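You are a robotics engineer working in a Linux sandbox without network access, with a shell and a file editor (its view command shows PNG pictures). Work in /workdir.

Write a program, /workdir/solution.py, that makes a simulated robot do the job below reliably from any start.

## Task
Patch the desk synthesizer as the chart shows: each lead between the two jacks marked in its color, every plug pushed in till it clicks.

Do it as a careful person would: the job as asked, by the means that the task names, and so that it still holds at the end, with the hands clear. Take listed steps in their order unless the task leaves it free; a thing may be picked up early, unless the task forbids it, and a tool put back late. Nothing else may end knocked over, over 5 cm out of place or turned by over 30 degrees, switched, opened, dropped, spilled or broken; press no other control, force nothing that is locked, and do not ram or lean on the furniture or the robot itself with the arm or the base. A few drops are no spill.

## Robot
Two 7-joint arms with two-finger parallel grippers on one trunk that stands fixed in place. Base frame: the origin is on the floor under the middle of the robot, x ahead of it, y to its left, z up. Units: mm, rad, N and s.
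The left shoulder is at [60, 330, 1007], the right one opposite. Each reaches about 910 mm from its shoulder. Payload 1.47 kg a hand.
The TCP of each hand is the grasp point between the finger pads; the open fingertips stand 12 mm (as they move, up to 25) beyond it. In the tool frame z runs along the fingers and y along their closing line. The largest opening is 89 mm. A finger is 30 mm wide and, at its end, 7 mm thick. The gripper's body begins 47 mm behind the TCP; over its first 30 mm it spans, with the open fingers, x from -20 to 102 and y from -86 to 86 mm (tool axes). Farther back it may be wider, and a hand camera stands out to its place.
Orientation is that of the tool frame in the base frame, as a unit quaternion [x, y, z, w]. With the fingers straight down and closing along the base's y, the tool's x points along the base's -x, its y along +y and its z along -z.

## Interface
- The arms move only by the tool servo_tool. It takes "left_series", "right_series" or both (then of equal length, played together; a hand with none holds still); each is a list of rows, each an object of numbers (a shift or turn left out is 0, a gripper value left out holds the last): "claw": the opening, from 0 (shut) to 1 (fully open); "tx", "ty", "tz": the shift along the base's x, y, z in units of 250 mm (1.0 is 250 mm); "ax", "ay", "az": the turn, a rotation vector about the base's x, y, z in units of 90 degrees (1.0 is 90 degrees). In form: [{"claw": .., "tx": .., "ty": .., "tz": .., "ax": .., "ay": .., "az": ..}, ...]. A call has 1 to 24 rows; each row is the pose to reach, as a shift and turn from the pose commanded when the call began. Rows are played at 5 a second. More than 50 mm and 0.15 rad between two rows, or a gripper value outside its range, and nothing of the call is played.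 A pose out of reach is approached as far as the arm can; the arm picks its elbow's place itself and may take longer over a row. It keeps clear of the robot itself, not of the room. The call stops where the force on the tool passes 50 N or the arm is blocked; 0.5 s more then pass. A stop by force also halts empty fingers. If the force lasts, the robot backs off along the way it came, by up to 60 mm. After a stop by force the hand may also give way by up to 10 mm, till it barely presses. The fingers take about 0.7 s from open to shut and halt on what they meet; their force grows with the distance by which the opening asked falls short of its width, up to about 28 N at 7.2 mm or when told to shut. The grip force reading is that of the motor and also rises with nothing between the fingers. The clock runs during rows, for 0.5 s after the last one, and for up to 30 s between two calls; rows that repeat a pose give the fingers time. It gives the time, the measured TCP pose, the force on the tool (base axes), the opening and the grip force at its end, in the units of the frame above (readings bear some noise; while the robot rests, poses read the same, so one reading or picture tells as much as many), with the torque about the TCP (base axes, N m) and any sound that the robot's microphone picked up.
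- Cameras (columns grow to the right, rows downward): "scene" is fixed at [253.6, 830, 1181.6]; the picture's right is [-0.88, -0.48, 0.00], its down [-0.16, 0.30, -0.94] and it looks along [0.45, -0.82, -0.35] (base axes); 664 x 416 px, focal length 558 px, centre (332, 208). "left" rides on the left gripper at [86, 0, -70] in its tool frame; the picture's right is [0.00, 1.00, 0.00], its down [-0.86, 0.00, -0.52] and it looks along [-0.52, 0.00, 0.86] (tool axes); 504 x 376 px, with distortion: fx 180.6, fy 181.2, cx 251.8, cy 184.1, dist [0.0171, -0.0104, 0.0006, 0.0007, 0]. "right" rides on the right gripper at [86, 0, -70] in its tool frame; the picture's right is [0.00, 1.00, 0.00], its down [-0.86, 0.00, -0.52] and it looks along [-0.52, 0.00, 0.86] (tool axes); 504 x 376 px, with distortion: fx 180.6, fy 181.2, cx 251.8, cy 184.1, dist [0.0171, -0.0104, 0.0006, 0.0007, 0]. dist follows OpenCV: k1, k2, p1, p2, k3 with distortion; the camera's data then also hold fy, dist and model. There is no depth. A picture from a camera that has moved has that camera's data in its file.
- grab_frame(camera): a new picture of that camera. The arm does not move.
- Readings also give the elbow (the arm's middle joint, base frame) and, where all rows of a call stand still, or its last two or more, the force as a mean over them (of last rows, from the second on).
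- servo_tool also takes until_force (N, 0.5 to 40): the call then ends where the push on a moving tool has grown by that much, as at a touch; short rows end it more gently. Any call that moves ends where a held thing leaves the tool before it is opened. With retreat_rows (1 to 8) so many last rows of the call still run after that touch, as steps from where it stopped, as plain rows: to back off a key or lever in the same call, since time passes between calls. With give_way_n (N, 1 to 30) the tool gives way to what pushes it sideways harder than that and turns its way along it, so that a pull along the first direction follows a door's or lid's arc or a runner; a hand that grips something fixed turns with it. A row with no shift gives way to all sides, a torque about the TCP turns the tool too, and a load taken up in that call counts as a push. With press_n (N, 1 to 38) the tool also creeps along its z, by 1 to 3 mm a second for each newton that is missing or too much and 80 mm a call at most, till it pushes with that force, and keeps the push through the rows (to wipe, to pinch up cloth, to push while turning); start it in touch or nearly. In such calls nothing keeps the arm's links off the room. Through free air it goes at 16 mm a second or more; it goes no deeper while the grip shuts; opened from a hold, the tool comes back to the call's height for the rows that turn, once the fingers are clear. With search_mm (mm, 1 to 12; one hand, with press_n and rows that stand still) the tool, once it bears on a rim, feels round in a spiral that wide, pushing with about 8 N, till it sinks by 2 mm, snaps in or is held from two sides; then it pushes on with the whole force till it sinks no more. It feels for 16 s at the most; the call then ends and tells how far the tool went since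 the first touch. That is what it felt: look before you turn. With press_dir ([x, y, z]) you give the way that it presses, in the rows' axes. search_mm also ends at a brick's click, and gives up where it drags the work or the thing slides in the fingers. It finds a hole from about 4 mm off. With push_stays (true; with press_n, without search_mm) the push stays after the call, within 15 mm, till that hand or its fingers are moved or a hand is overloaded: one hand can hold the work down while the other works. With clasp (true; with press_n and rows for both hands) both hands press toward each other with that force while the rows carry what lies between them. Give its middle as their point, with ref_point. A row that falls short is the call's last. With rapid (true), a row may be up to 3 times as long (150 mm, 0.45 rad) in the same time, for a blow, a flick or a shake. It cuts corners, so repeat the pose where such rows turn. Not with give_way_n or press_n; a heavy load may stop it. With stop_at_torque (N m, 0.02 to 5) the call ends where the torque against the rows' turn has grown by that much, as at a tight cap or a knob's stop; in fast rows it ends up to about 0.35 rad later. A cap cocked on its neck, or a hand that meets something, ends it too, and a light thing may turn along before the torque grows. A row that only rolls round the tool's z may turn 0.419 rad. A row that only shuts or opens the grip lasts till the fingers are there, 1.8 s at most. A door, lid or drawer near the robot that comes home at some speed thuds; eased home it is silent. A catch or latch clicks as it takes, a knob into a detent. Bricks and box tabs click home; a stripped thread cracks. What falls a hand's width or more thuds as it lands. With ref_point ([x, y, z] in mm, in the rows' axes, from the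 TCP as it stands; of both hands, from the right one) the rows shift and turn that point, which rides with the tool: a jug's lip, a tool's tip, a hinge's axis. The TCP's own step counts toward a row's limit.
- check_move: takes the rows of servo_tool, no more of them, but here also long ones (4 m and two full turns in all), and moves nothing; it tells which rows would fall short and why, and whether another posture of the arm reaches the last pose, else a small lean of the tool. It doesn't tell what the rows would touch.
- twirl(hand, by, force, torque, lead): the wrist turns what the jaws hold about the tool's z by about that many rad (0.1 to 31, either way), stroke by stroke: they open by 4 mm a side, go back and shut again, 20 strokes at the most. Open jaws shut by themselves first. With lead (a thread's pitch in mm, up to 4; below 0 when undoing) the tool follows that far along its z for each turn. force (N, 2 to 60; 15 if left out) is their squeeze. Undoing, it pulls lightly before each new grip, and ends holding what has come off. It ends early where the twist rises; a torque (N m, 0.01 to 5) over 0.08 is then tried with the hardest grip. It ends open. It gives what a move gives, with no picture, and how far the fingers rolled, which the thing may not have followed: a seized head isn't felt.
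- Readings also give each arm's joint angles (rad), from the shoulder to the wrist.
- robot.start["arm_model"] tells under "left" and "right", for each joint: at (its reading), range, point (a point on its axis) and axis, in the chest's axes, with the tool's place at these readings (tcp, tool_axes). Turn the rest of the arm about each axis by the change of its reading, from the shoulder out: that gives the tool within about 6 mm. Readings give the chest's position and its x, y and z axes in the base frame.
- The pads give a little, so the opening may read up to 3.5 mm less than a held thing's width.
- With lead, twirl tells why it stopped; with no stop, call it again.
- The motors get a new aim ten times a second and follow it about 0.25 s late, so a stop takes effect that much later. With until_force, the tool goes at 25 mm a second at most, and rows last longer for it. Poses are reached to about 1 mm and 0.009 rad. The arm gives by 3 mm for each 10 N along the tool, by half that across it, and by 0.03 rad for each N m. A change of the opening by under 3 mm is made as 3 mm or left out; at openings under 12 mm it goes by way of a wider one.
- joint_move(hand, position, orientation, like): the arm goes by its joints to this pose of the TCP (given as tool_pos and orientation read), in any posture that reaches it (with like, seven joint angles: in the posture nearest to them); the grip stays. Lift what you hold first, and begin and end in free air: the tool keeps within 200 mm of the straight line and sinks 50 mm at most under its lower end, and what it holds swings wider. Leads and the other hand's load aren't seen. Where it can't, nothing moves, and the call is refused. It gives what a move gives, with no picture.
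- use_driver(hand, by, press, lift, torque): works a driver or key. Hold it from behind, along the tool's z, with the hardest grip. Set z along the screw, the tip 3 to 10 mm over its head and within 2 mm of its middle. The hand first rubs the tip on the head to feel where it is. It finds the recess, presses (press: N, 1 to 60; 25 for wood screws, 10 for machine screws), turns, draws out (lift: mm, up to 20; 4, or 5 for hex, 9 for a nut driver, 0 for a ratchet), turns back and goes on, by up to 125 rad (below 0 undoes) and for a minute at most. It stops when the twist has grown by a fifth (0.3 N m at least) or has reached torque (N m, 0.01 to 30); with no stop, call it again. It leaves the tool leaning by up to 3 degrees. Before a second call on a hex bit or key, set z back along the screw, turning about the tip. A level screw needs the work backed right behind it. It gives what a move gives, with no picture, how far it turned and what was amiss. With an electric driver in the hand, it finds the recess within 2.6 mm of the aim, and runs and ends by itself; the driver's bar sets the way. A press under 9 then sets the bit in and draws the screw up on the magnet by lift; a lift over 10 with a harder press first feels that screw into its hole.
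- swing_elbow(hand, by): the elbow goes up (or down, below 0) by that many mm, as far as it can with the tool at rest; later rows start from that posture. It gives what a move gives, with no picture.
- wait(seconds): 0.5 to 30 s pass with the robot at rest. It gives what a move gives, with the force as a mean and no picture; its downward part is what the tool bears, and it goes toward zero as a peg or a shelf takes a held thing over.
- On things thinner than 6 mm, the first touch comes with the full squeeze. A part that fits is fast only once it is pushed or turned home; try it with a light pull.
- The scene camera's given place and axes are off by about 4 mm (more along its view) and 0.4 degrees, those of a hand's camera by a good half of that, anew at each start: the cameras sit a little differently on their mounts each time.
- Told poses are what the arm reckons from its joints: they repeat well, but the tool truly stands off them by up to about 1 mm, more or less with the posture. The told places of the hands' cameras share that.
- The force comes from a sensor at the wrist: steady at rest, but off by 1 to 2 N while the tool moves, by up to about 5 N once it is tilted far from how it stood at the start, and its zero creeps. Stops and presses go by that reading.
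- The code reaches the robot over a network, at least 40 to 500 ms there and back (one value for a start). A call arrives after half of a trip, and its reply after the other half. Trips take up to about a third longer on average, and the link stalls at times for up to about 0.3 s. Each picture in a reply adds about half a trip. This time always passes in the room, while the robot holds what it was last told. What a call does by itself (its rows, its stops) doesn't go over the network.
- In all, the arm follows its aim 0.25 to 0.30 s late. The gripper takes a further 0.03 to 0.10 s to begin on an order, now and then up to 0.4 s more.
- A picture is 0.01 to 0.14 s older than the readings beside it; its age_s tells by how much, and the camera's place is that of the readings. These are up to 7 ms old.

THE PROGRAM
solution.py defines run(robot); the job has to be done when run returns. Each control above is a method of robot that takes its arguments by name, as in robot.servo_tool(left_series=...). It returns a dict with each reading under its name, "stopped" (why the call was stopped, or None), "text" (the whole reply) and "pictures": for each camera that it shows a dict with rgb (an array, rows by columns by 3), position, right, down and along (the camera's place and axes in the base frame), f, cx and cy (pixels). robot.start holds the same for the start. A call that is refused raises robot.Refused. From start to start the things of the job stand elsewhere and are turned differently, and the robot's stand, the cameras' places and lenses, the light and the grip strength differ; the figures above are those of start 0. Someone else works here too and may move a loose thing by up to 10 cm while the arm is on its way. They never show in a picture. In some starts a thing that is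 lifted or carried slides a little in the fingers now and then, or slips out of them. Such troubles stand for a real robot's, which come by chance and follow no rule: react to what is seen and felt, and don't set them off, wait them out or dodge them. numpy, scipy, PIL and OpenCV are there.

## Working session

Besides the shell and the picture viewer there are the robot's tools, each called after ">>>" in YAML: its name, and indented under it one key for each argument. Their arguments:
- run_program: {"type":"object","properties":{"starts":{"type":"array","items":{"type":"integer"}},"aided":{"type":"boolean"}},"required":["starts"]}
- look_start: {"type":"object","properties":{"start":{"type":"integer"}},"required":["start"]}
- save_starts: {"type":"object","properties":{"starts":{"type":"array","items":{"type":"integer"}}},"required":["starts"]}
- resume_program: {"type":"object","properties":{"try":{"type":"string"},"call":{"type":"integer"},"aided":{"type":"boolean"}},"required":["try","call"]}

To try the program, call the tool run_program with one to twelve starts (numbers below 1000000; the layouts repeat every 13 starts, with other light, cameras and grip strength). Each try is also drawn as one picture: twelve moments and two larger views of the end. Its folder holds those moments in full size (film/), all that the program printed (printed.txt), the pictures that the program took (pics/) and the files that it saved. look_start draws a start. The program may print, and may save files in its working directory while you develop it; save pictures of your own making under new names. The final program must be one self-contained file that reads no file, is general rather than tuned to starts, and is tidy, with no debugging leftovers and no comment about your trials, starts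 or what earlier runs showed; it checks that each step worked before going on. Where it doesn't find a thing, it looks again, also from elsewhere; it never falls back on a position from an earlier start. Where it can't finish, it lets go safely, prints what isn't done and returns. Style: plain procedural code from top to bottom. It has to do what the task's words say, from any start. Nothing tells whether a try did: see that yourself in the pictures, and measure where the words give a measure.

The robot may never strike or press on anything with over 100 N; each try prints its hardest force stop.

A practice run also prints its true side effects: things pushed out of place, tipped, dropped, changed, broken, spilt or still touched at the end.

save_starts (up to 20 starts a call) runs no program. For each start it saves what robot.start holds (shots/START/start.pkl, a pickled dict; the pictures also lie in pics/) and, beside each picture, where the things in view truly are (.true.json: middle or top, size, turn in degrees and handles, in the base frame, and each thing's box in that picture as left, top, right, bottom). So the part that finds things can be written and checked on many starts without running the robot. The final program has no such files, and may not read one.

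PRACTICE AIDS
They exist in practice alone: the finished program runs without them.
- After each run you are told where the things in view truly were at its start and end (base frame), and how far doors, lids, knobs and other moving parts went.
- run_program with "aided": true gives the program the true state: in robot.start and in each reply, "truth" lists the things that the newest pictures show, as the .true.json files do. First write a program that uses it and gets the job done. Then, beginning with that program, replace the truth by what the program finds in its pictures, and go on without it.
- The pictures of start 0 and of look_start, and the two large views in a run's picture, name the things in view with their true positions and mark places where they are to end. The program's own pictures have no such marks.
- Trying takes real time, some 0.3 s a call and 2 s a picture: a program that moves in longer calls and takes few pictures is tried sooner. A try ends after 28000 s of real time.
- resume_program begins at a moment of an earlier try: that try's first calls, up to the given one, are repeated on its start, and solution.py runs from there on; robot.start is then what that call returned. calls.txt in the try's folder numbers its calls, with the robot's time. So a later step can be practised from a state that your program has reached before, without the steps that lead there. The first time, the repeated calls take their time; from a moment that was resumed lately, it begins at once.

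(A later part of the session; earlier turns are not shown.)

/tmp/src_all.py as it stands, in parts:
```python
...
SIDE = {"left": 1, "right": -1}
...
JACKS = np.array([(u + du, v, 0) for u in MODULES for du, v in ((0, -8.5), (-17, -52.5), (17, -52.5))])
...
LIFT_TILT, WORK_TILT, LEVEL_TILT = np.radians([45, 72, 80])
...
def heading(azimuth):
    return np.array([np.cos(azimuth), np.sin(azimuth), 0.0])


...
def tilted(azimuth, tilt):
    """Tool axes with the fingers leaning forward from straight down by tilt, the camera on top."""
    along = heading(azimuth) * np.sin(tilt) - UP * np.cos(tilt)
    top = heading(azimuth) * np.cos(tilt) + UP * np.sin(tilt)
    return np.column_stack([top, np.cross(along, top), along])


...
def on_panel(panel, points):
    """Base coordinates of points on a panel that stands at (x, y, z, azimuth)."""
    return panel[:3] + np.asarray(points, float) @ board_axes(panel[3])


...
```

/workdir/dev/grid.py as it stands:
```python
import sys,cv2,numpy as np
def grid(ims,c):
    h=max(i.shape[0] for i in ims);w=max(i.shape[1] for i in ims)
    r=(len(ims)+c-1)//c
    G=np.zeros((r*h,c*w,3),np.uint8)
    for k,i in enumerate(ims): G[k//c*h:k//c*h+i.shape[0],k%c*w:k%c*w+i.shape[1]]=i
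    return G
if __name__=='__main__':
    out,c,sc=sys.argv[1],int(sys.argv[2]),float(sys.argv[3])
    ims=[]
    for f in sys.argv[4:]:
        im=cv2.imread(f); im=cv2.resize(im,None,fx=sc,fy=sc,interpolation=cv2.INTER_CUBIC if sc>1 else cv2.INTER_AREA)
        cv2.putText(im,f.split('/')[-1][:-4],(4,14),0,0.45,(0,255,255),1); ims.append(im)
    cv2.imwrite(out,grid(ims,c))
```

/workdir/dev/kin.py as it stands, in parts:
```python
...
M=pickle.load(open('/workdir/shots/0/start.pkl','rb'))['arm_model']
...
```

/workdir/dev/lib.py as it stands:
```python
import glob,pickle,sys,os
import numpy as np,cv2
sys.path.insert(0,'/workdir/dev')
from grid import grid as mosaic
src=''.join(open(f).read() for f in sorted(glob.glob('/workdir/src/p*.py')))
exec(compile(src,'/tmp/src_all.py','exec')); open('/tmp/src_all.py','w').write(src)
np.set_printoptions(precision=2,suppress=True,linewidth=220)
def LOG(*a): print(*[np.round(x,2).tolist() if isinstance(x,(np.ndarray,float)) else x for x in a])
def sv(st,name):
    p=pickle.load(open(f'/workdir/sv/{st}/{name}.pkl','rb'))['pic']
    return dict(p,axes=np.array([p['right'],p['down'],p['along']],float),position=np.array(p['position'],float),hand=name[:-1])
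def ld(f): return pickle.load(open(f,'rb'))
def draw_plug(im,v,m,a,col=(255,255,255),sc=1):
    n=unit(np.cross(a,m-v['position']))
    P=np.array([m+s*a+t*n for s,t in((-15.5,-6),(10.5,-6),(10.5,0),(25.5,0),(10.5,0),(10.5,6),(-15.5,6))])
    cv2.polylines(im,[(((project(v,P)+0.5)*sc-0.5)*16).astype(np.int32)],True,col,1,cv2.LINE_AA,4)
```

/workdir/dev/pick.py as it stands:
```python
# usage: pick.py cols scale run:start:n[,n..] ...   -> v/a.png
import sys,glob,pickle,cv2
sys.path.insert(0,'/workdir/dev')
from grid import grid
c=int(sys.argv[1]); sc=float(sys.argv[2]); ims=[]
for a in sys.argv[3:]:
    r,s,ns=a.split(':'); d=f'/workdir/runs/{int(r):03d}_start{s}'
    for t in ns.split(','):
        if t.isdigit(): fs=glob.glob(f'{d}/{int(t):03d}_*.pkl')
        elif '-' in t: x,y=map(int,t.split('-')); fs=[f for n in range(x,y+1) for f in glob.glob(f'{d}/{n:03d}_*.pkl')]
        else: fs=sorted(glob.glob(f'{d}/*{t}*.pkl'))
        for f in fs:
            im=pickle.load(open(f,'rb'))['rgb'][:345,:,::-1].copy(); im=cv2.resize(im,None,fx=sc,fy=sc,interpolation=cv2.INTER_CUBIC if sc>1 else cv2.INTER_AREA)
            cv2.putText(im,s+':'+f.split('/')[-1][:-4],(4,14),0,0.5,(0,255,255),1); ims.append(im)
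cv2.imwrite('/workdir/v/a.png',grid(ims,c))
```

View /workdir/v/a.png

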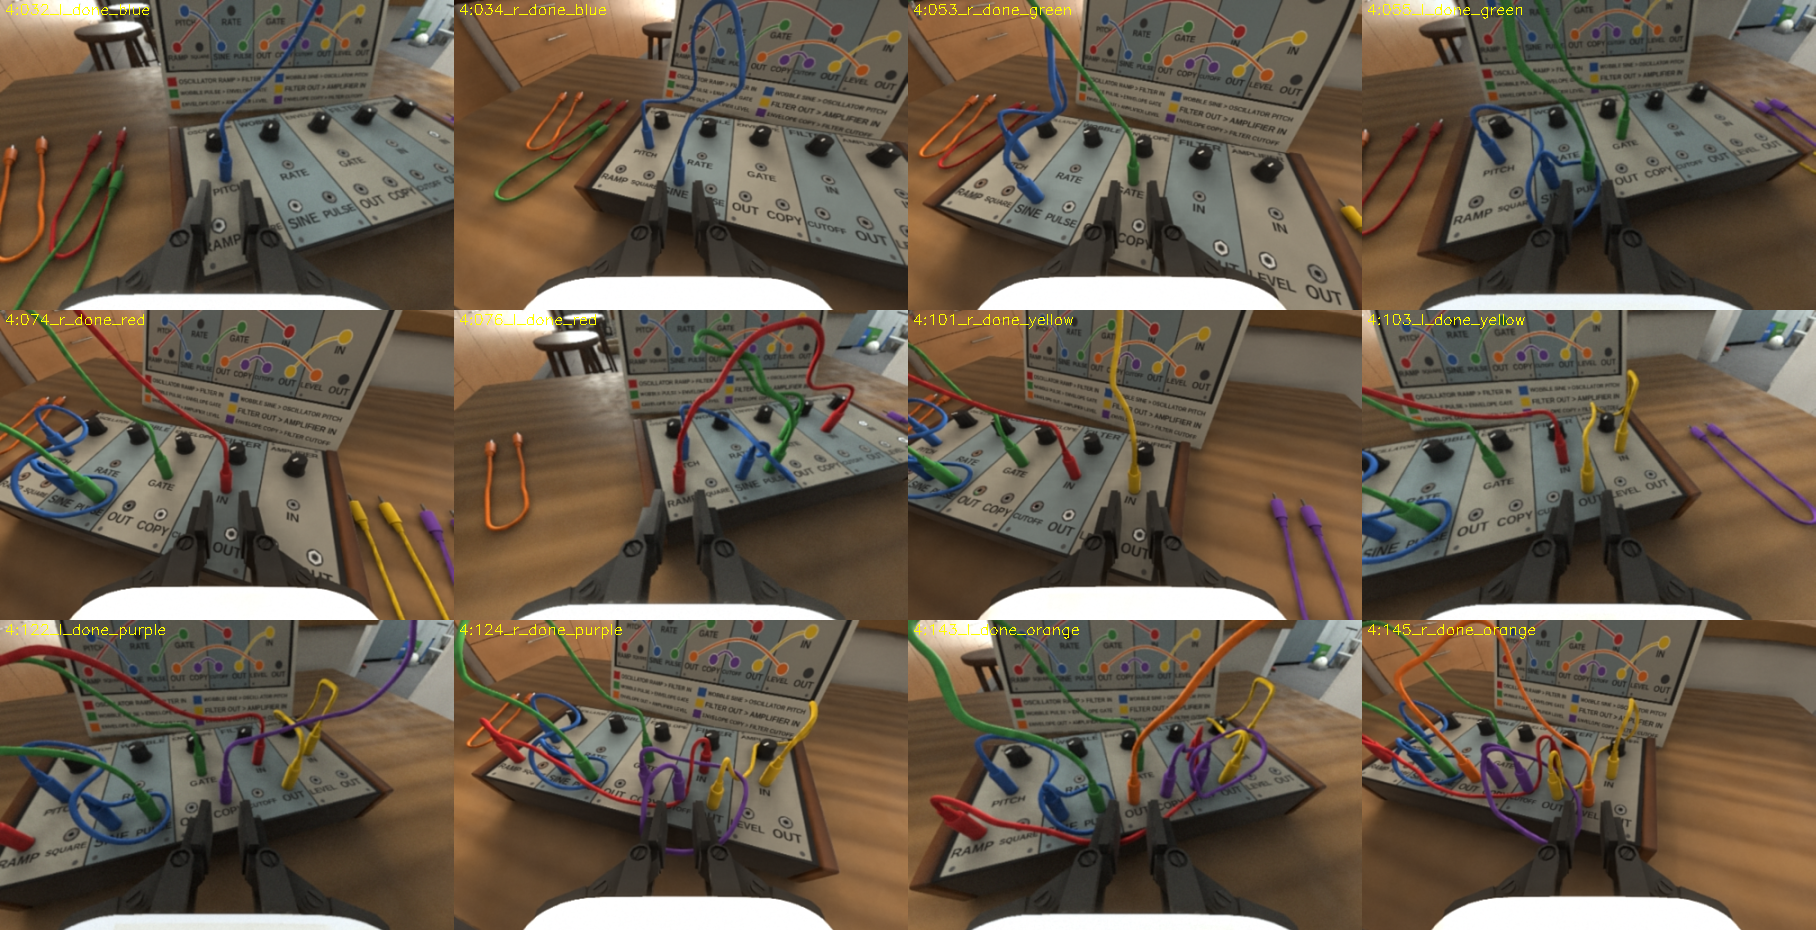

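```bash
cd /workdir && python dev/pick.py 4 0.9 25:4:both && ls runs/025_start4/*.pkl | sed 's/.*\///' | tr '\n' ' '
```

```text
001_l_sv.pkl 002_l_sv.pkl 003_l_sv.pkl 004_l_sv.pkl 005_l_sv.pkl 006_l_sv.pkl 007_r_sv.pkl 008_r_sv.pkl 009_r_sv.pkl 010_r_sv.pkl 011_r_sv.pkl 012_r_table_blue.pkl 013_r_near_blue.pkl 014_l_far_blue.pkl 015_l_far_blue.pkl 016_l_close_blue.pkl 017_l_close_blue.pkl 018_l_close_blue.pkl 019_l_held_blue.pkl 020_r_far_blue.pkl 021_r_far_blue.pkl 022_r_far_blue.pkl 023_r_far_blue.pkl 024_r_close_blue.pkl 025_r_close_blue.pkl 026_r_close_blue.pkl 027_r_held_blue.pkl 028_r_both_blue.pkl 029_l_both_blue.pkl 030_l_hover_blue.pkl 031_r_side_blue.pkl 032_l_done_blue.pkl 033_r_hover_blue.pkl 034_r_done_blue.pkl 035_l_table_green.pkl 036_l_near_green.pkl 037_r_far_green.pkl 038_r_far_green.pkl 039_r_close_green.pkl 040_r_close_green.pkl 041_r_close_green.pkl 042_r_held_green.pkl 043_l_far_green.pkl 044_l_far_green.pkl 045_l_close_green.pkl 046_l_close_green.pkl 047_l_close_green.pkl 048_l_held_green.pkl 049_l_both_green.pkl 050_r_both_green.pkl 051_r_hover_green.pkl 052_l_side_green.pkl 053_r_done_green.pkl 054_l_hover_green.pkl 055_l_done_green.pkl 056_l_table_red.pkl 057_l_near_red.pkl 058_r_far_red.pkl 059_r_far_red.pkl 060_r_close_red.pkl 061_r_close_red.pkl 062_r_close_red.pkl 063_r_held_red.pkl 064_l_far_red.pkl 065_l_far_red.pkl 066_l_close_red.pkl 067_l_close_red.pkl 068_l_close_red.pkl 069_l_held_red.pkl 070_l_both_red.pkl 071_r_both_red.pkl 072_r_hover_red.pkl 073_l_side_red.pkl 074_r_done_red.pkl 075_l_hover_red.pkl 076_l_done_red.pkl 077_r_table_yellow.pkl 078_r_near_yellow.pkl 079_l_far_yellow.pkl 080_l_far_yellow.pkl 081_l_close_yellow.pkl 082_l_close_yellow.pkl 083_l_close_yellow.pkl 084_l_held_yellow.pkl 085_r_far_yellow.pkl 086_r_far_yellow.pkl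 087_r_close_yellow.pkl 088_r_close_yellow.pkl 089_r_close_yellow.pkl 090_r_close_yellow.pkl 091_r_close_yellow.pkl 092_r_close_yellow.pkl 093_r_close_yellow.pkl 094_r_close_yellow.pkl 095_r_close_yellow.pkl 096_r_held_yellow.pkl 097_r_both_yellow.pkl 098_l_both_yellow.pkl 099_r_hover_yellow.pkl 100_l_side_yellow.pkl 101_r_done_yellow.pkl 102_l_hover_yellow.pkl 103_l_done_yellow.pkl 104_r_table_purple.pkl 105_r_near_purple.pkl 106_l_far_purple.pkl 107_l_far_purple.pkl 108_l_close_purple.pkl 109_l_close_purple.pkl 110_l_close_purple.pkl 111_l_held_purple.pkl 112_r_far_purple.pkl 113_r_far_purple.pkl 114_r_close_purple.pkl 115_r_close_purple.pkl 116_r_close_purple.pkl 117_r_held_purple.pkl 118_r_both_purple.pkl 119_l_both_purple.pkl 120_l_hover_purple.pkl 121_r_side_purple.pkl 122_l_done_purple.pkl 123_r_hover_purple.pkl 124_r_done_purple.pkl 125_l_table_orange.pkl 126_l_near_orange.pkl 127_r_far_orange.pkl 128_r_far_orange.pkl 129_r_close_orange.pkl 130_r_close_orange.pkl 131_r_close_orange.pkl 132_r_held_orange.pkl 133_l_far_orange.pkl 134_l_far_orange.pkl 135_l_close_orange.pkl 136_l_close_orange.pkl 137_l_close_orange.pkl 138_l_held_orange.pkl 139_l_both_orange.pkl 140_r_both_orange.pkl 141_l_hover_orange.pkl 142_r_side_orange.pkl 143_l_done_orange.pkl 144_r_hover_orange.pkl 145_r_done_orange.pkl 
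```

View /workdir/v/a.png

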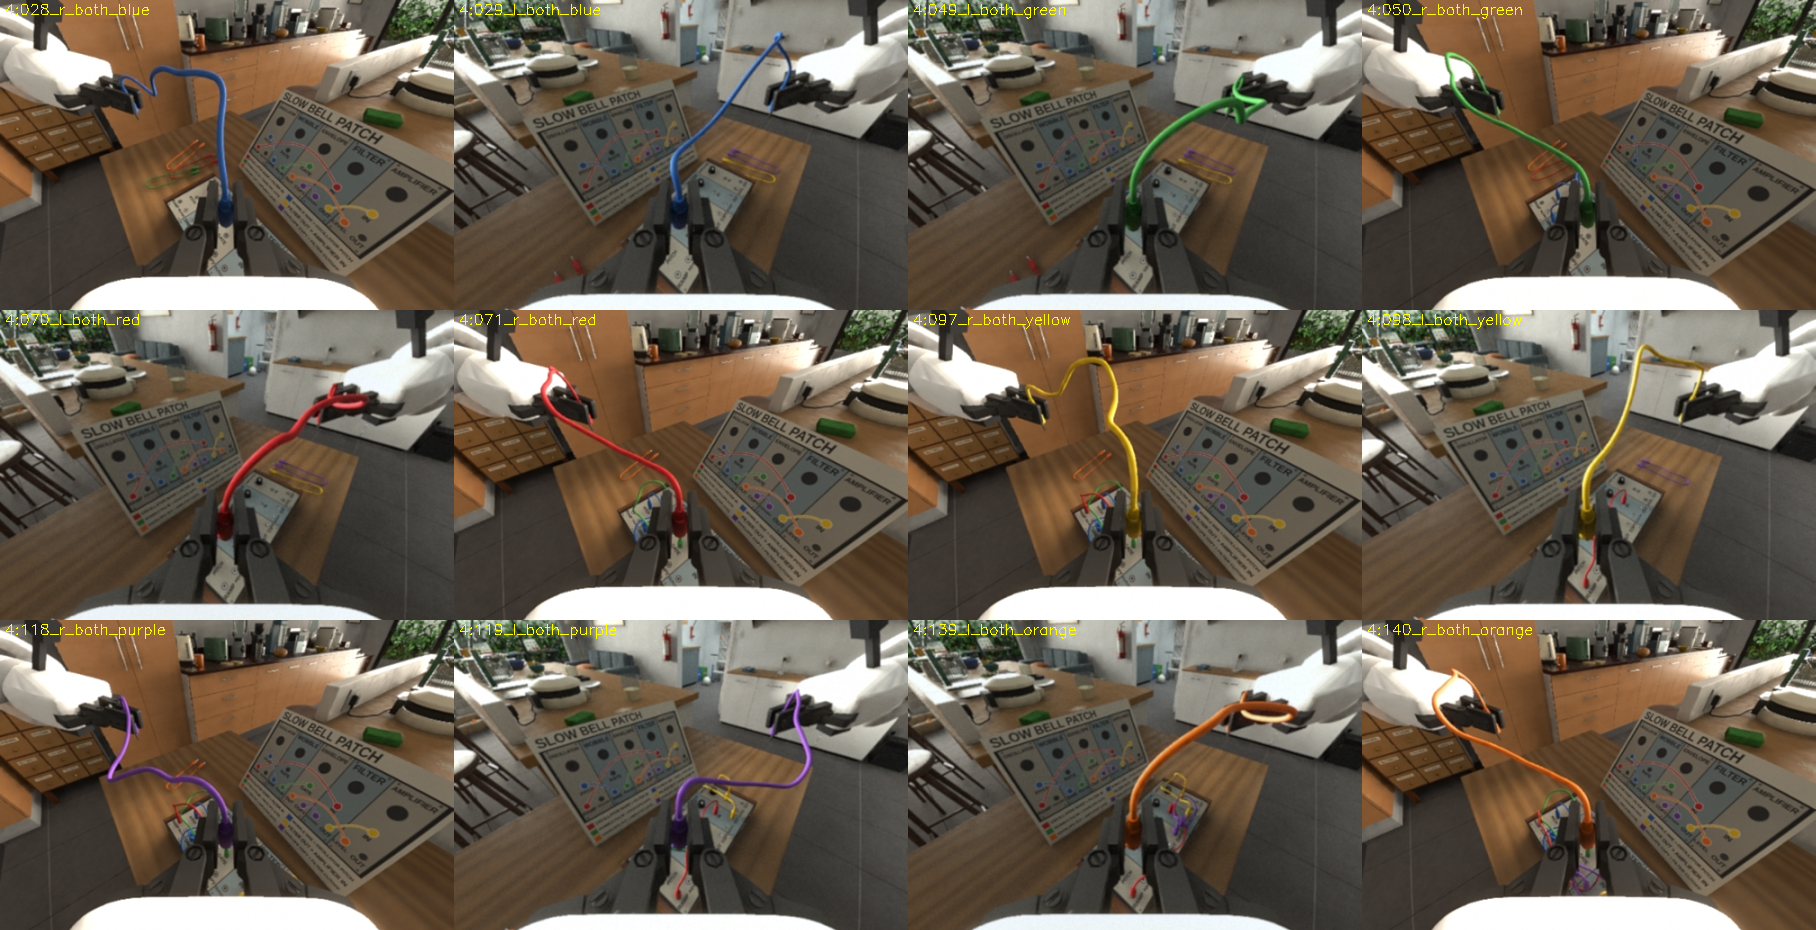

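```bash
cd /workdir && python dev/ins.py 023 bad; python dev/pick.py 3 1.2 25:2:126,128 25:3:31,32 25:4:123,124 25:2:54,55 25:6:129
```

```text
 0 # 63 green  l  n14 down 9 end [ 0.7 -0.5 -0.9] F44 NOSNAP
 0 #116 yellow r  n9 down 12 SEARCH [-0.4 -1.   4. ] end [-0.5 -1.1  0.1] F12 
 0 #147 purple r  n9 down 17 SEARCH [-3.2 -1.2  8.8] end [-3.  -1.1  2.9] F16 
023_start0 12 insertions
```

View /workdir/v/a.png

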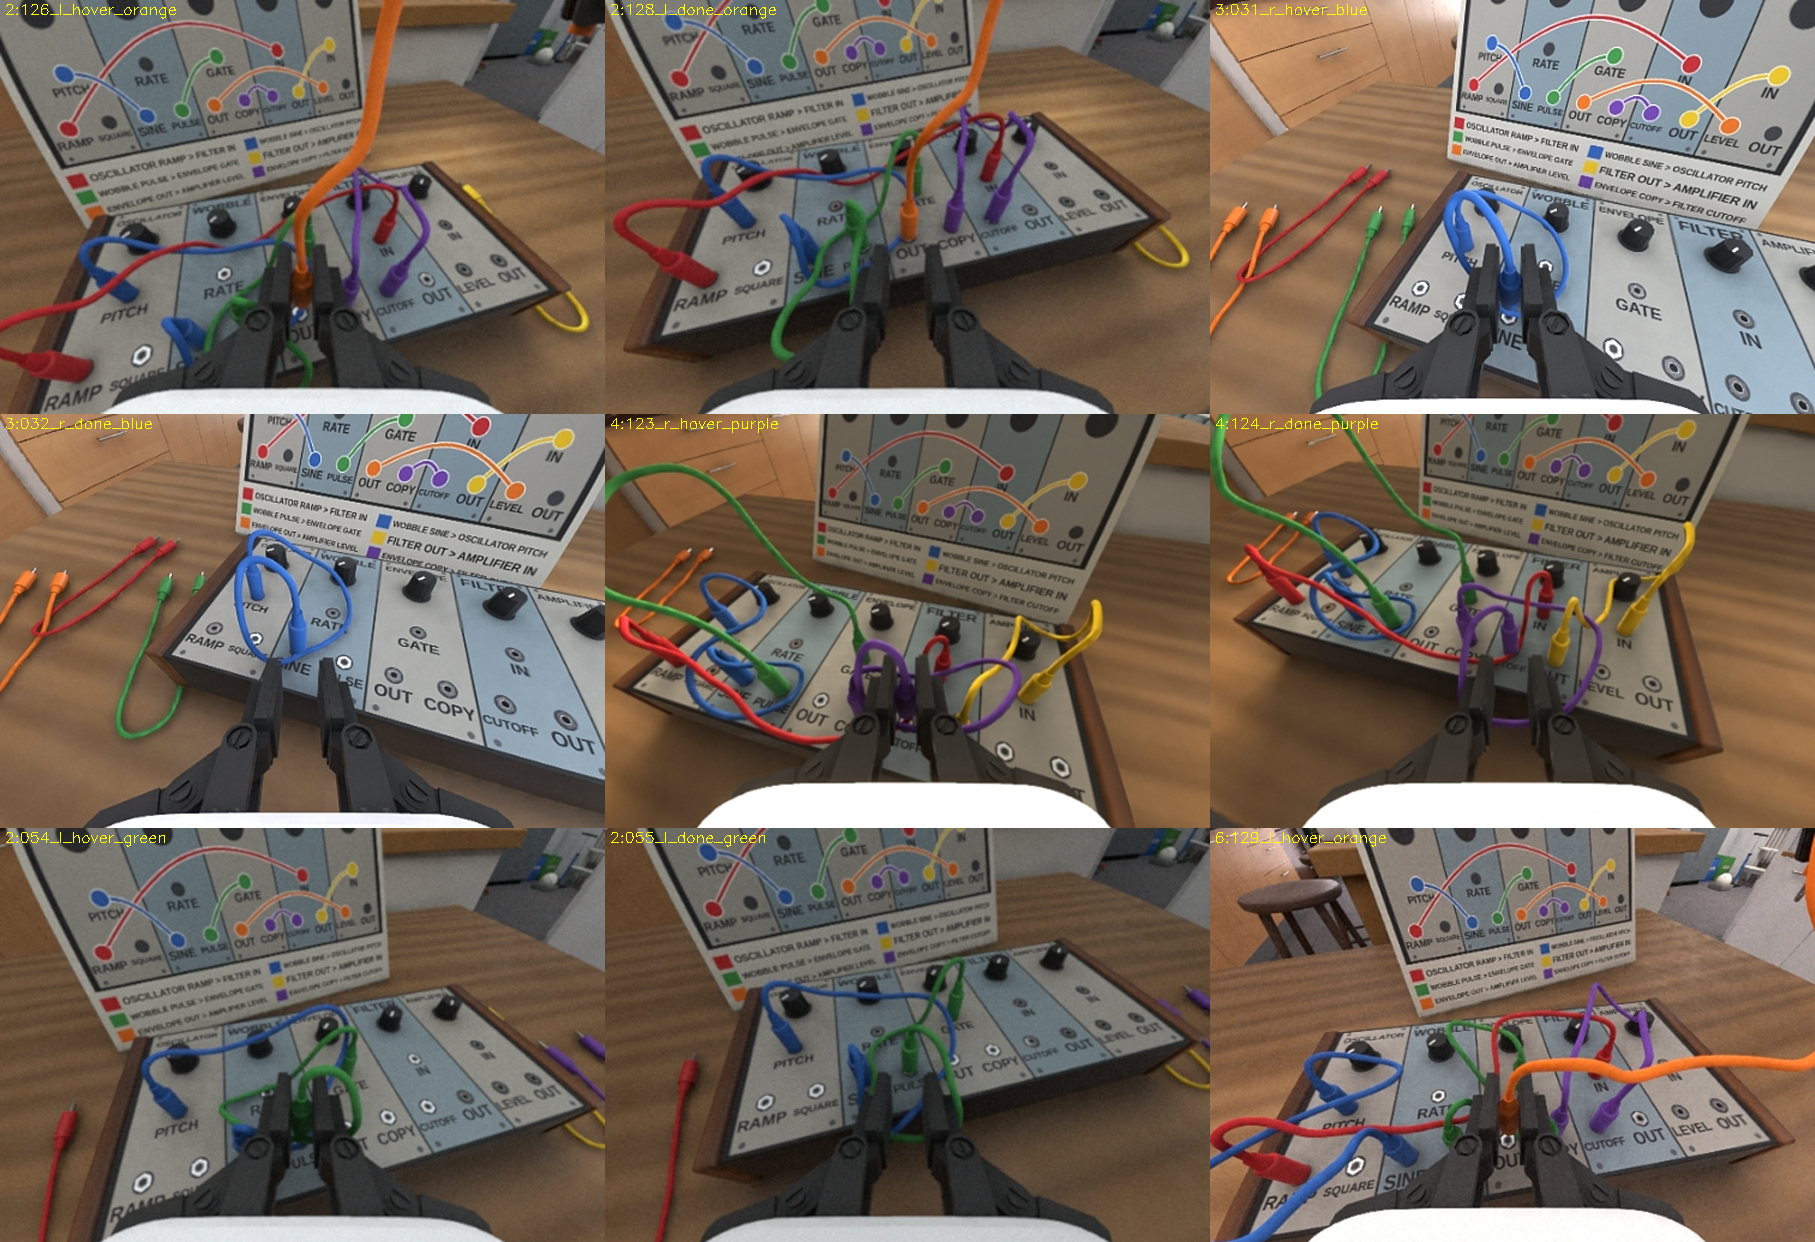

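```bash
cd /workdir && cat dev/kin.py dev/t3.py; ls sv sv/0; grep -h " panel " runs/007_start*/log.txt 2>/dev/null | head -3; ls runs | sed 's/_start.*//' | uniq -c | tr '\n' ' '; ls shots | tr '\n' ' '
```

```text
import numpy as np, pickle
from scipy.spatial.transform import Rotation as Rot
from scipy.optimize import least_squares
M=pickle.load(open('/workdir/shots/0/start.pkl','rb'))['arm_model']
CH=np.array([0,0,1007.])
def fk(h,q,pts=False):
    m=M[h]; R=np.eye(3); t=np.zeros(3); P=[]
    for a,p,d in zip(m['axis'],m['point'],np.asarray(q)-m['at']):
        P.append(R@p+t+CH)
        r=Rot.from_rotvec(np.array(a)/np.linalg.norm(a)*d).as_matrix(); t=t+R@(p-r@p); R=R@r
    out=(R@m['tcp']+t+CH,R@np.array(m['tool_axes']).T)
    return out+(np.array(P),) if pts else out
def ik(h,p,R,q0,w=2.0):
    lo,hi=np.array(M[h]['range']).T; q0=np.clip(q0,lo+0.03,hi-0.03)
    def f(q):
        a,b=fk(h,q); return np.r_[a-p,300*Rot.from_matrix(b@R.T).as_rotvec(),w*(q-q0)]
    s=least_squares(f,q0,bounds=(lo+0.02,hi-0.02)); return s.x,np.linalg.norm(s.fun[:6])
exec(open('/workdir/dev/lib.py').read())
cal=ld('v/cal.pkl'); ims=[]
LOG0=LOG
def LOG(*a):
    if a[0]=='hold': LOG0(*a[3:],end=' | ') if 0 else print(np.round(a[3:],2),end=' ')
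for st in range(13):
    state['panel'],mounts=cal[st][:2]
    state['chart']=read_chart(remounted(sv(st,'right5'),mounts['right']),740)[1] if 1 else 0
    for h,cs in (('left',('green','orange','red')),('right',('blue','yellow','purple'))):
        v=remounted(sv(st,h+'0'),mounts[h]); im=v['rgb'][:,:,::-1].copy()
        for c in cs:
            s_,d,t=choose_hold(v,c); cv2.polylines(im,[project(v,s_+np.outer([-1,1],np.cross(d,UP))*14).astype(np.int32)],False,(255,255,255),1)
        ims.append(im[60:330,120:390])
    print()
cv2.imwrite('v/a.png',mosaic(ims,7))
sv:
0
1
10
11
12
2
3
4
5
6
7
8
9

sv/0:
calls.txt
film
film.png
left0.pkl
left1.pkl
left2.pkl
left3.pkl
left4.pkl
left5.pkl
pics
printed.txt
right0.pkl
right1.pkl
right2.pkl
right3.pkl
right4.pkl
right5.pkl
scene.pkl
solution.py
      1 002       1 003       1 004       1 005       7 006       6 007       1 008       1 009       1 010       1 011       1 012       1 013       1 014       1 015       1 016       1 017       1 018       1 019       1 020       1 021       1 022       1 023       1 024       8 025       1 026       1 027       1 028 0 1 10 11 12 2 3 4 5 6 7 8 9 
```

```bash
cd /workdir && cat > dev/t4.py <<'E'
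exec(open('/workdir/dev/lib.py').read())
from kin import *
cal=ld('v/cal.pkl')
print(np.array(M['left']['range']).T); print(np.array(M['right']['range']).T)
def wrist(h,p,R): return np.linalg.norm(p-258*R[:,2]-[60,330*SIDE[h],1007])
for st in range(13):
    P=cal[st][0]; s=f'{st:2} {P[:2].round()} {np.degrees(P[3]):5.0f} '
    for h,js in (('left',(12,11,10)),('right',(1,5,6))):
        for j in js:
            out=[]
            for d in (15,30,45):
                az=P[3]-SIDE[h]*np.radians(d); R=tilted(az,WORK_TILT); p=on_panel(P,JACKS[j]+[0,0,26])-10*heading(az)
                out.append(round(wrist(h,p,R)))
            s+=f' {h[0]}{j}:{out}'
    print(s)
E
python dev/t4.py
```

```text
[[-3.05 -2.02 -3.05 -0.05 -3.05 -1.66 -3.05]
 [ 3.05  2.06  3.05  3.16  3.05  3.11  3.05]]
[[-3.05 -2.02 -3.05 -0.05 -3.05 -1.66 -3.05]
 [ 3.05  2.06  3.05  3.16  3.05  3.11  3.05]]
 0 [711. -52.]   -10  l12:[570, 559, 572] l11:[506, 497, 514] l10:[488, 484, 504] r1:[569, 533, 520] r5:[487, 458, 455] r6:[479, 459, 465]
 1 [721.  53.]     6  l12:[569, 544, 543] l11:[503, 478, 479] l10:[479, 457, 462] r1:[572, 551, 554] r5:[507, 495, 510] r6:[516, 514, 536]
 2 [ 687. -113.]    -2  l12:[636, 606, 599] l11:[570, 540, 534] l10:[543, 516, 513] r1:[466, 446, 452] r5:[403, 395, 415] r6:[416, 419, 448]
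 3 [680.  53.]    -4  l12:[501, 487, 498] l11:[436, 425, 440] l10:[417, 410, 431] r1:[597, 560, 545] r5:[513, 483, 477] r6:[503, 480, 484]
 4 [687. -47.]    -0  l12:[590, 563, 560] l11:[524, 497, 495] l10:[499, 475, 477] r1:[506, 481, 481] r5:[437, 422, 435] r6:[443, 439, 461]
 5 [737. -98.]    -9  l12:[625, 610, 619] l11:[560, 547, 559] l10:[540, 531, 546] r1:[548, 519, 514] r5:[473, 454, 461] r6:[475, 465, 481]
 6 [707.  -0.]   -11  l12:[529, 523, 542] l11:[467, 465, 488] l10:[452, 454, 482] r1:[609, 569, 549] r5:[522, 487, 476] r6:[506, 480, 478]
 7 [695.   4.]     2  l12:[566, 540, 539] l11:[500, 475, 476] l10:[475, 454, 459] r1:[539, 514, 512] r5:[469, 453, 463] r6:[474, 467, 487]
 8 [ 671. -102.]    -8  l12:[591, 569, 571] l11:[525, 504, 509] l10:[502, 485, 493] r1:[495, 463, 455] r5:[417, 395, 400] r6:[415, 403, 419]
 9 [702. -59.]     0  l12:[610, 582, 579] l11:[543, 517, 514] l10:[518, 494, 496] r1:[506, 484, 487] r5:[440, 429, 445] r6:[450, 449, 474]
10 [667.   5.]    -1  l12:[533, 510, 512] l11:[467, 446, 450] l10:[444, 426, 435] r1:[540, 507, 498] r5:[461, 437, 439] r6:[458, 443, 455]
11 [ 665. -105.]     3  l12:[637, 600, 585] l11:[572, 534, 519] l10:[543, 508, 496] r1:[434, 419, 430] r5:[378, 376, 402] r6:[396, 406, 440]
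12 [721. -93.]    -1  l12:[642, 615, 612] l11:[575, 549, 547] l10:[551, 527, 529] r1:[502, 483, 489] r5:[440, 433, 452] r6:[453, 456, 483]
```

```bash
cd /workdir && cat > dev/mis.py <<'E'
import sys,glob,re,numpy as np,collections
R=collections.defaultdict(list)
for d in sorted(glob.glob('/workdir/runs/'+sys.argv[1]+'*')):
    kind=None
    for l in open(d+'/log.txt'):
        w=l.split()
        if w[1]=='look' and len(w)>4: kind=w[4].split('_')[0]
        if w[1]=='hanging':
            n=[float(x) for x in re.findall(r'-?\d+\.?\d*',l[7:])]
            R[kind,w[2]].append(min(n[6::7]) if n else 9)
for k in sorted(R): print(k,np.sort(R[k]).tolist())
E
python dev/mis.py 025; grep -h "touch\|picked" runs/025_start4/log.txt | head -12; grep -h "push\|down\|ease\|snap" runs/025_start4/log.txt | head -40; grep -h -B1 -A12 "down" runs/025_start7/log.txt | sed -n 1,30p
```

```text
('close', 'blue') [0.02, 0.02, 0.03, 0.03, 0.03, 0.03, 0.03, 0.04, 0.04, 0.04, 0.04, 0.04, 0.04, 0.04, 0.04, 0.06]
('close', 'green') [0.02, 0.02, 0.03, 0.04, 0.04, 0.04, 0.04, 0.04, 0.04, 0.05, 0.05, 0.05, 0.05, 9.0, 9.0]
('close', 'orange') [0.03, 0.03, 0.03, 0.04, 0.04, 0.05, 0.05, 0.05, 0.05, 0.05, 0.07, 0.07, 0.09, 9.0, 9.0, 9.0]
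('close', 'purple') [0.03, 0.03, 0.03, 0.03, 0.04, 0.04, 0.04, 0.04, 0.05, 0.05, 0.05, 0.06, 0.06, 0.07, 9.0, 9.0]
('close', 'red') [0.03, 0.03, 0.04, 0.04, 0.04, 0.04, 0.04, 0.04, 0.05, 0.05, 0.06, 0.06, 0.07, 0.08]
('close', 'yellow') [0.03, 0.03, 0.04, 0.05, 0.05, 0.06, 0.06, 0.06, 0.08, 0.09, 0.1, 0.12, 0.14, 0.25, 9.0, 9.0]
('far', 'blue') [0.03, 0.03, 0.04, 0.04, 0.04, 0.04, 0.04, 0.04, 0.05, 0.05, 0.05, 0.06, 0.06, 0.06, 0.1, 0.15, 9.0]
('far', 'green') [0.02, 0.03, 0.04, 0.04, 0.04, 0.04, 0.04, 0.05, 0.05, 0.05, 0.05, 0.06, 0.08, 0.17, 0.36, 0.46]
('far', 'orange') [0.02, 0.03, 0.04, 0.04, 0.04, 0.04, 0.04, 0.05, 0.05, 0.05, 0.05, 0.06, 0.06, 0.18, 0.26, 0.35]
('far', 'purple') [0.03, 0.04, 0.04, 0.04, 0.04, 0.05, 0.05, 0.06, 0.06, 0.06, 0.07, 0.07, 0.17, 0.18, 0.22, 0.33]
('far', 'red') [0.03, 0.03, 0.04, 0.04, 0.04, 0.04, 0.04, 0.05, 0.05, 0.05, 0.05, 0.08, 0.08, 0.25, 9.0, 9.0, 9.0]
('far', 'yellow') [0.02, 0.02, 0.03, 0.03, 0.03, 0.03, 0.05, 0.05, 0.07, 0.08, 0.12, 0.18, 0.22, 0.34, 9.0, 9.0, 9.0]
  54.5 touch [0.25, -0.02, 0.24] [-0.4, 0.1, 0.2]
  55.6 picked 2.8 [0.45, -0.42, 0.14] [-0.2, -0.4, -0.2]
  57.8 picked 2.8 [-0.401, 0.651, 0.195, 1.463, 0.255, 0.895, -1.272]
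 192.2 touch [-0.04, 0.33, 0.57] [-0.2, 0.1, 0.7]
 193.2 picked 3.1 [-0.14, 0.33, 0.57] [-0.2, 0.2, 0.1]
 195.4 picked 3.1 [0.164, 0.403, 0.0, 1.798, 0.009, 0.873, -0.101]
 329.1 touch [1.08, -0.18, 0.49] [0.6, 0.4, 0.8]
 330.1 picked 2.5 [0.88, -0.28, 0.79] [0.1, 0.2, 0.9]
 332.4 picked 2.5 [0.11, 0.637, -0.045, 1.496, 0.044, 0.728, -0.042]
 457.7 touch [-0.39, -0.23, 0.27] [-0.6, -0.2, 0.9]
 458.7 picked 3.1 [-0.49, -0.23, 0.47] [-0.5, -0.2, 0.6]
 460.9 picked 3.1 [0.122, 0.401, -0.065, 1.798, 0.045, 0.88, -0.138]
 141.6 down [0.86, -0.2, 8.56] [0.8, -1.1, 3.0]
 142.6 push [0.76, -0.3, 5.76] [0.3, -0.7, 3.4] [0.0, 0.0, 0.0]
 143.6 push [0.56, -0.4, 4.46] [-1.5, -0.3, 6.5] [0.05, 0.16, 0.16]
 144.7 push [0.56, 0.1, 3.36] [-3.0, 0.1, 9.8] [0.13, 0.31, 0.07]
 145.7    ! servo_tool None snap
 145.7 push [0.66, -0.3, -0.54] [-0.9, 0.2, 9.4] [-0.15, 0.11, 0.02]
 146.5 ease [0.86, -0.4, -0.64] [2.0, -0.7, 2.8]
 167.4 down [0.52, 0.17, 8.21] [-0.4, 0.1, 3.3]
 168.5 push [0.22, 0.07, 5.61] [2.0, 1.1, 3.2] [-0.11, 0.15, -0.07]
 169.5 push [0.32, 0.17, 4.01] [-1.6, -0.8, 7.5] [-0.11, 0.15, -0.07]
 170.5 push [0.32, 0.27, 0.81] [-1.4, -0.8, 7.6] [0.18, -0.14, -0.02]
 171.6    ! servo_tool None snap
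 171.6 push [0.12, 0.17, -0.89] [-0.5, -0.3, 8.8] [-0.12, 0.4, 0.09]
 172.4 ease [0.12, 0.17, -0.89] [2.1, 1.2, 3.3]
 173.2 ease [0.22, 0.17, -0.79] [3.0, 1.7, 0.7]
 267.5 down [-0.25, 0.27, 9.34] [-1.9, -0.8, 4.3]
 268.5 push [-0.55, 0.27, 6.74] [-0.7, -0.4, 4.9] [-0.22, 0.29, -0.14]
 269.6 push [-0.25, 0.27, 5.64] [-4.0, -0.9, 7.9] [-0.1, 0.06, -0.08]
 270.6 push [-0.45, 0.17, 4.74] [-2.5, -1.1, 11.0] [-0.04, 0.16, -0.16]
 271.6 push [-0.35, 0.07, 3.94] [-2.3, -0.6, 13.8] [-0.15, 0.47, -0.08]
 272.7    ! servo_tool None snap
 272.7 push [-0.05, 0.27, 0.14] [-1.8, -0.3, 14.4] [0.11, -0.15, 0.07]
 273.5 ease [0.05, 0.27, 0.24] [4.1, 2.1, 4.3]
 274.3 ease [0.15, 0.37, 0.24] [3.2, 1.5, 2.2]
 275.2 ease [0.25, 0.37, 0.24] [3.8, 2.0, 0.7]
 276.0 ease [0.25, 0.37, 0.34] [2.5, 1.1, 0.0]
 295.8 down [1.15, -0.28, 9.19] [2.0, -0.7, 2.4]
 296.8 push [1.25, -0.18, 6.69] [0.2, -0.6, 3.3] [0.0, 0.0, 0.0]
 297.9 push [1.05, -0.28, 5.19] [-1.3, 0.3, 6.4] [0.17, 0.07, -0.03]
 298.9 push [1.15, -0.38, 3.89] [-3.0, 0.8, 10.3] [0.19, 0.23, -0.03]
 299.9 push [1.15, -0.48, 2.99] [-2.7, 1.7, 13.6] [0.19, 0.23, -0.03]
 300.9 push [1.15, -0.48, 2.19] [-2.7, 1.4, 17.7] [0.01, 0.25, -0.16]
 302.0 push [1.05, -0.48, 1.69] [-5.1, 2.6, 22.6] [0.19, 0.39, -0.19]
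 303.0 push [1.15, -0.38, 1.39] [-3.6, 2.0, 25.4] [0.16, 0.3, 0.23]
 304.2 push [1.75, -0.08, 0.69] [-1.6, 1.5, 27.6] [0.36, 0.46, -0.22]
 305.2 push [1.95, -0.08, 0.39] [-2.0, 1.1, 31.7] [0.32, 0.12, 0.36]
 306.2    ! servo_tool None snap
 306.2 push [1.75, -0.78, -1.61] [-1.2, 0.7, 32.4] [-0.05, 0.52, -0.24]
 307.1 ease [2.05, -0.88, -1.41] [8.4, -3.8, 10.2]
 307.9 ease [2.15, -0.98, -1.21] [7.9, -4.2, 3.6]
 134.7    ! servo_tool stopped in row 5 (left hand): the force on the tool changed by as much as was asked; the commanded pose now lies on the row's line, as far along as the tool got None
 134.7 down [-0.23, -0.03, 12.24] [0.0, -0.2, 0.7]
 135.8 push [-0.43, 0.07, 12.24] [-2.3, 0.6, 6.7] [0.11, 0.31, -0.09]
 136.9 push [-0.33, -0.13, 12.24] [-3.9, 0.6, 11.0] [-0.07, 0.17, -0.06]
 137.9 push [-0.23, 0.17, 12.24] [-4.4, 1.5, 15.8] [0.43, 0.11, 0.02]
 139.0 push [-0.43, -0.13, 12.24] [-4.0, 1.5, 19.6] [-0.05, 0.33, -0.06]
 140.2 push [-0.33, -0.03, 12.24] [-5.1, 1.5, 24.8] [-0.01, 0.16, -0.16]
 141.3 push [-0.23, -0.13, 11.94] [-2.7, 1.6, 26.8] [0.16, 0.72, -0.09]
 142.4 push [0.97, -0.43, 10.84] [-1.0, 0.5, 29.8] [0.23, 0.55, -0.02]
 143.4 push [1.67, -0.33, 10.14] [0.4, 0.4, 32.2] [0.23, -0.06, 0.47]
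 144.5 push [2.97, -0.73, 7.14] [2.3, 0.0, 33.6] [0.18, 0.14, -0.02]
 145.6 push [3.77, -1.13, 4.04] [2.9, -0.4, 33.0] [-0.39, 0.21, -0.01]
 146.7 push [4.67, -1.13, 1.14] [4.0, -0.8, 33.2] [0.19, 0.07, -0.44]
 147.7 push [6.17, -1.63, -4.06] [7.3, -2.3, 30.7] [0.09, -0.01, 0.07]
--
 174.5    ! servo_tool stopped in row 5 (right hand): the force on the tool changed by as much as was asked; the commanded pose now lies on the row's line, as far along as the tool got None
 174.5 down [-0.18, 0.01, 10.05] [0.3, -0.2, 0.9]
 175.6 push [-0.08, 0.11, 9.95] [-3.6, -2.3, 5.3] [-0.04, -0.01, 0.25]
 176.7 push [-0.58, -0.09, 7.25] [-0.8, -0.6, 5.1] [-0.17, 0.23, 0.19]
 177.8 push [-0.18, 0.01, 6.45] [-2.7, -2.2, 9.3] [-0.08, 0.22, -0.33]
 178.8 push [-0.38, -0.09, 5.65] [-1.9, -2.2, 11.7] [-0.3, 0.21, 0.37]
 179.9 push [-0.38, -0.09, 5.15] [-4.1, -2.2, 15.5] [-0.22, 0.22, -0.13]
 181.0 push [-0.58, 0.11, 4.35] [-2.9, -1.9, 18.3] [0.18, 0.35, -0.12]
 182.1    ! servo_tool None snap
 182.1 push [-0.18, -0.09, 0.15] [-0.3, -0.5, 16.1] [-0.29, 0.21, -0.04]
 182.9 ease [0.22, 0.01, 0.25] [3.9, 2.3, 6.5]
 183.8 ease [0.32, 0.11, 0.25] [5.3, 3.3, 1.8]
 184.7 ease [0.42, 0.31, 0.35] [3.6, 1.7, 1.2]
 185.6 ease [0.42, 0.31, 0.35] [1.9, 0.6, 2.9]
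--
```

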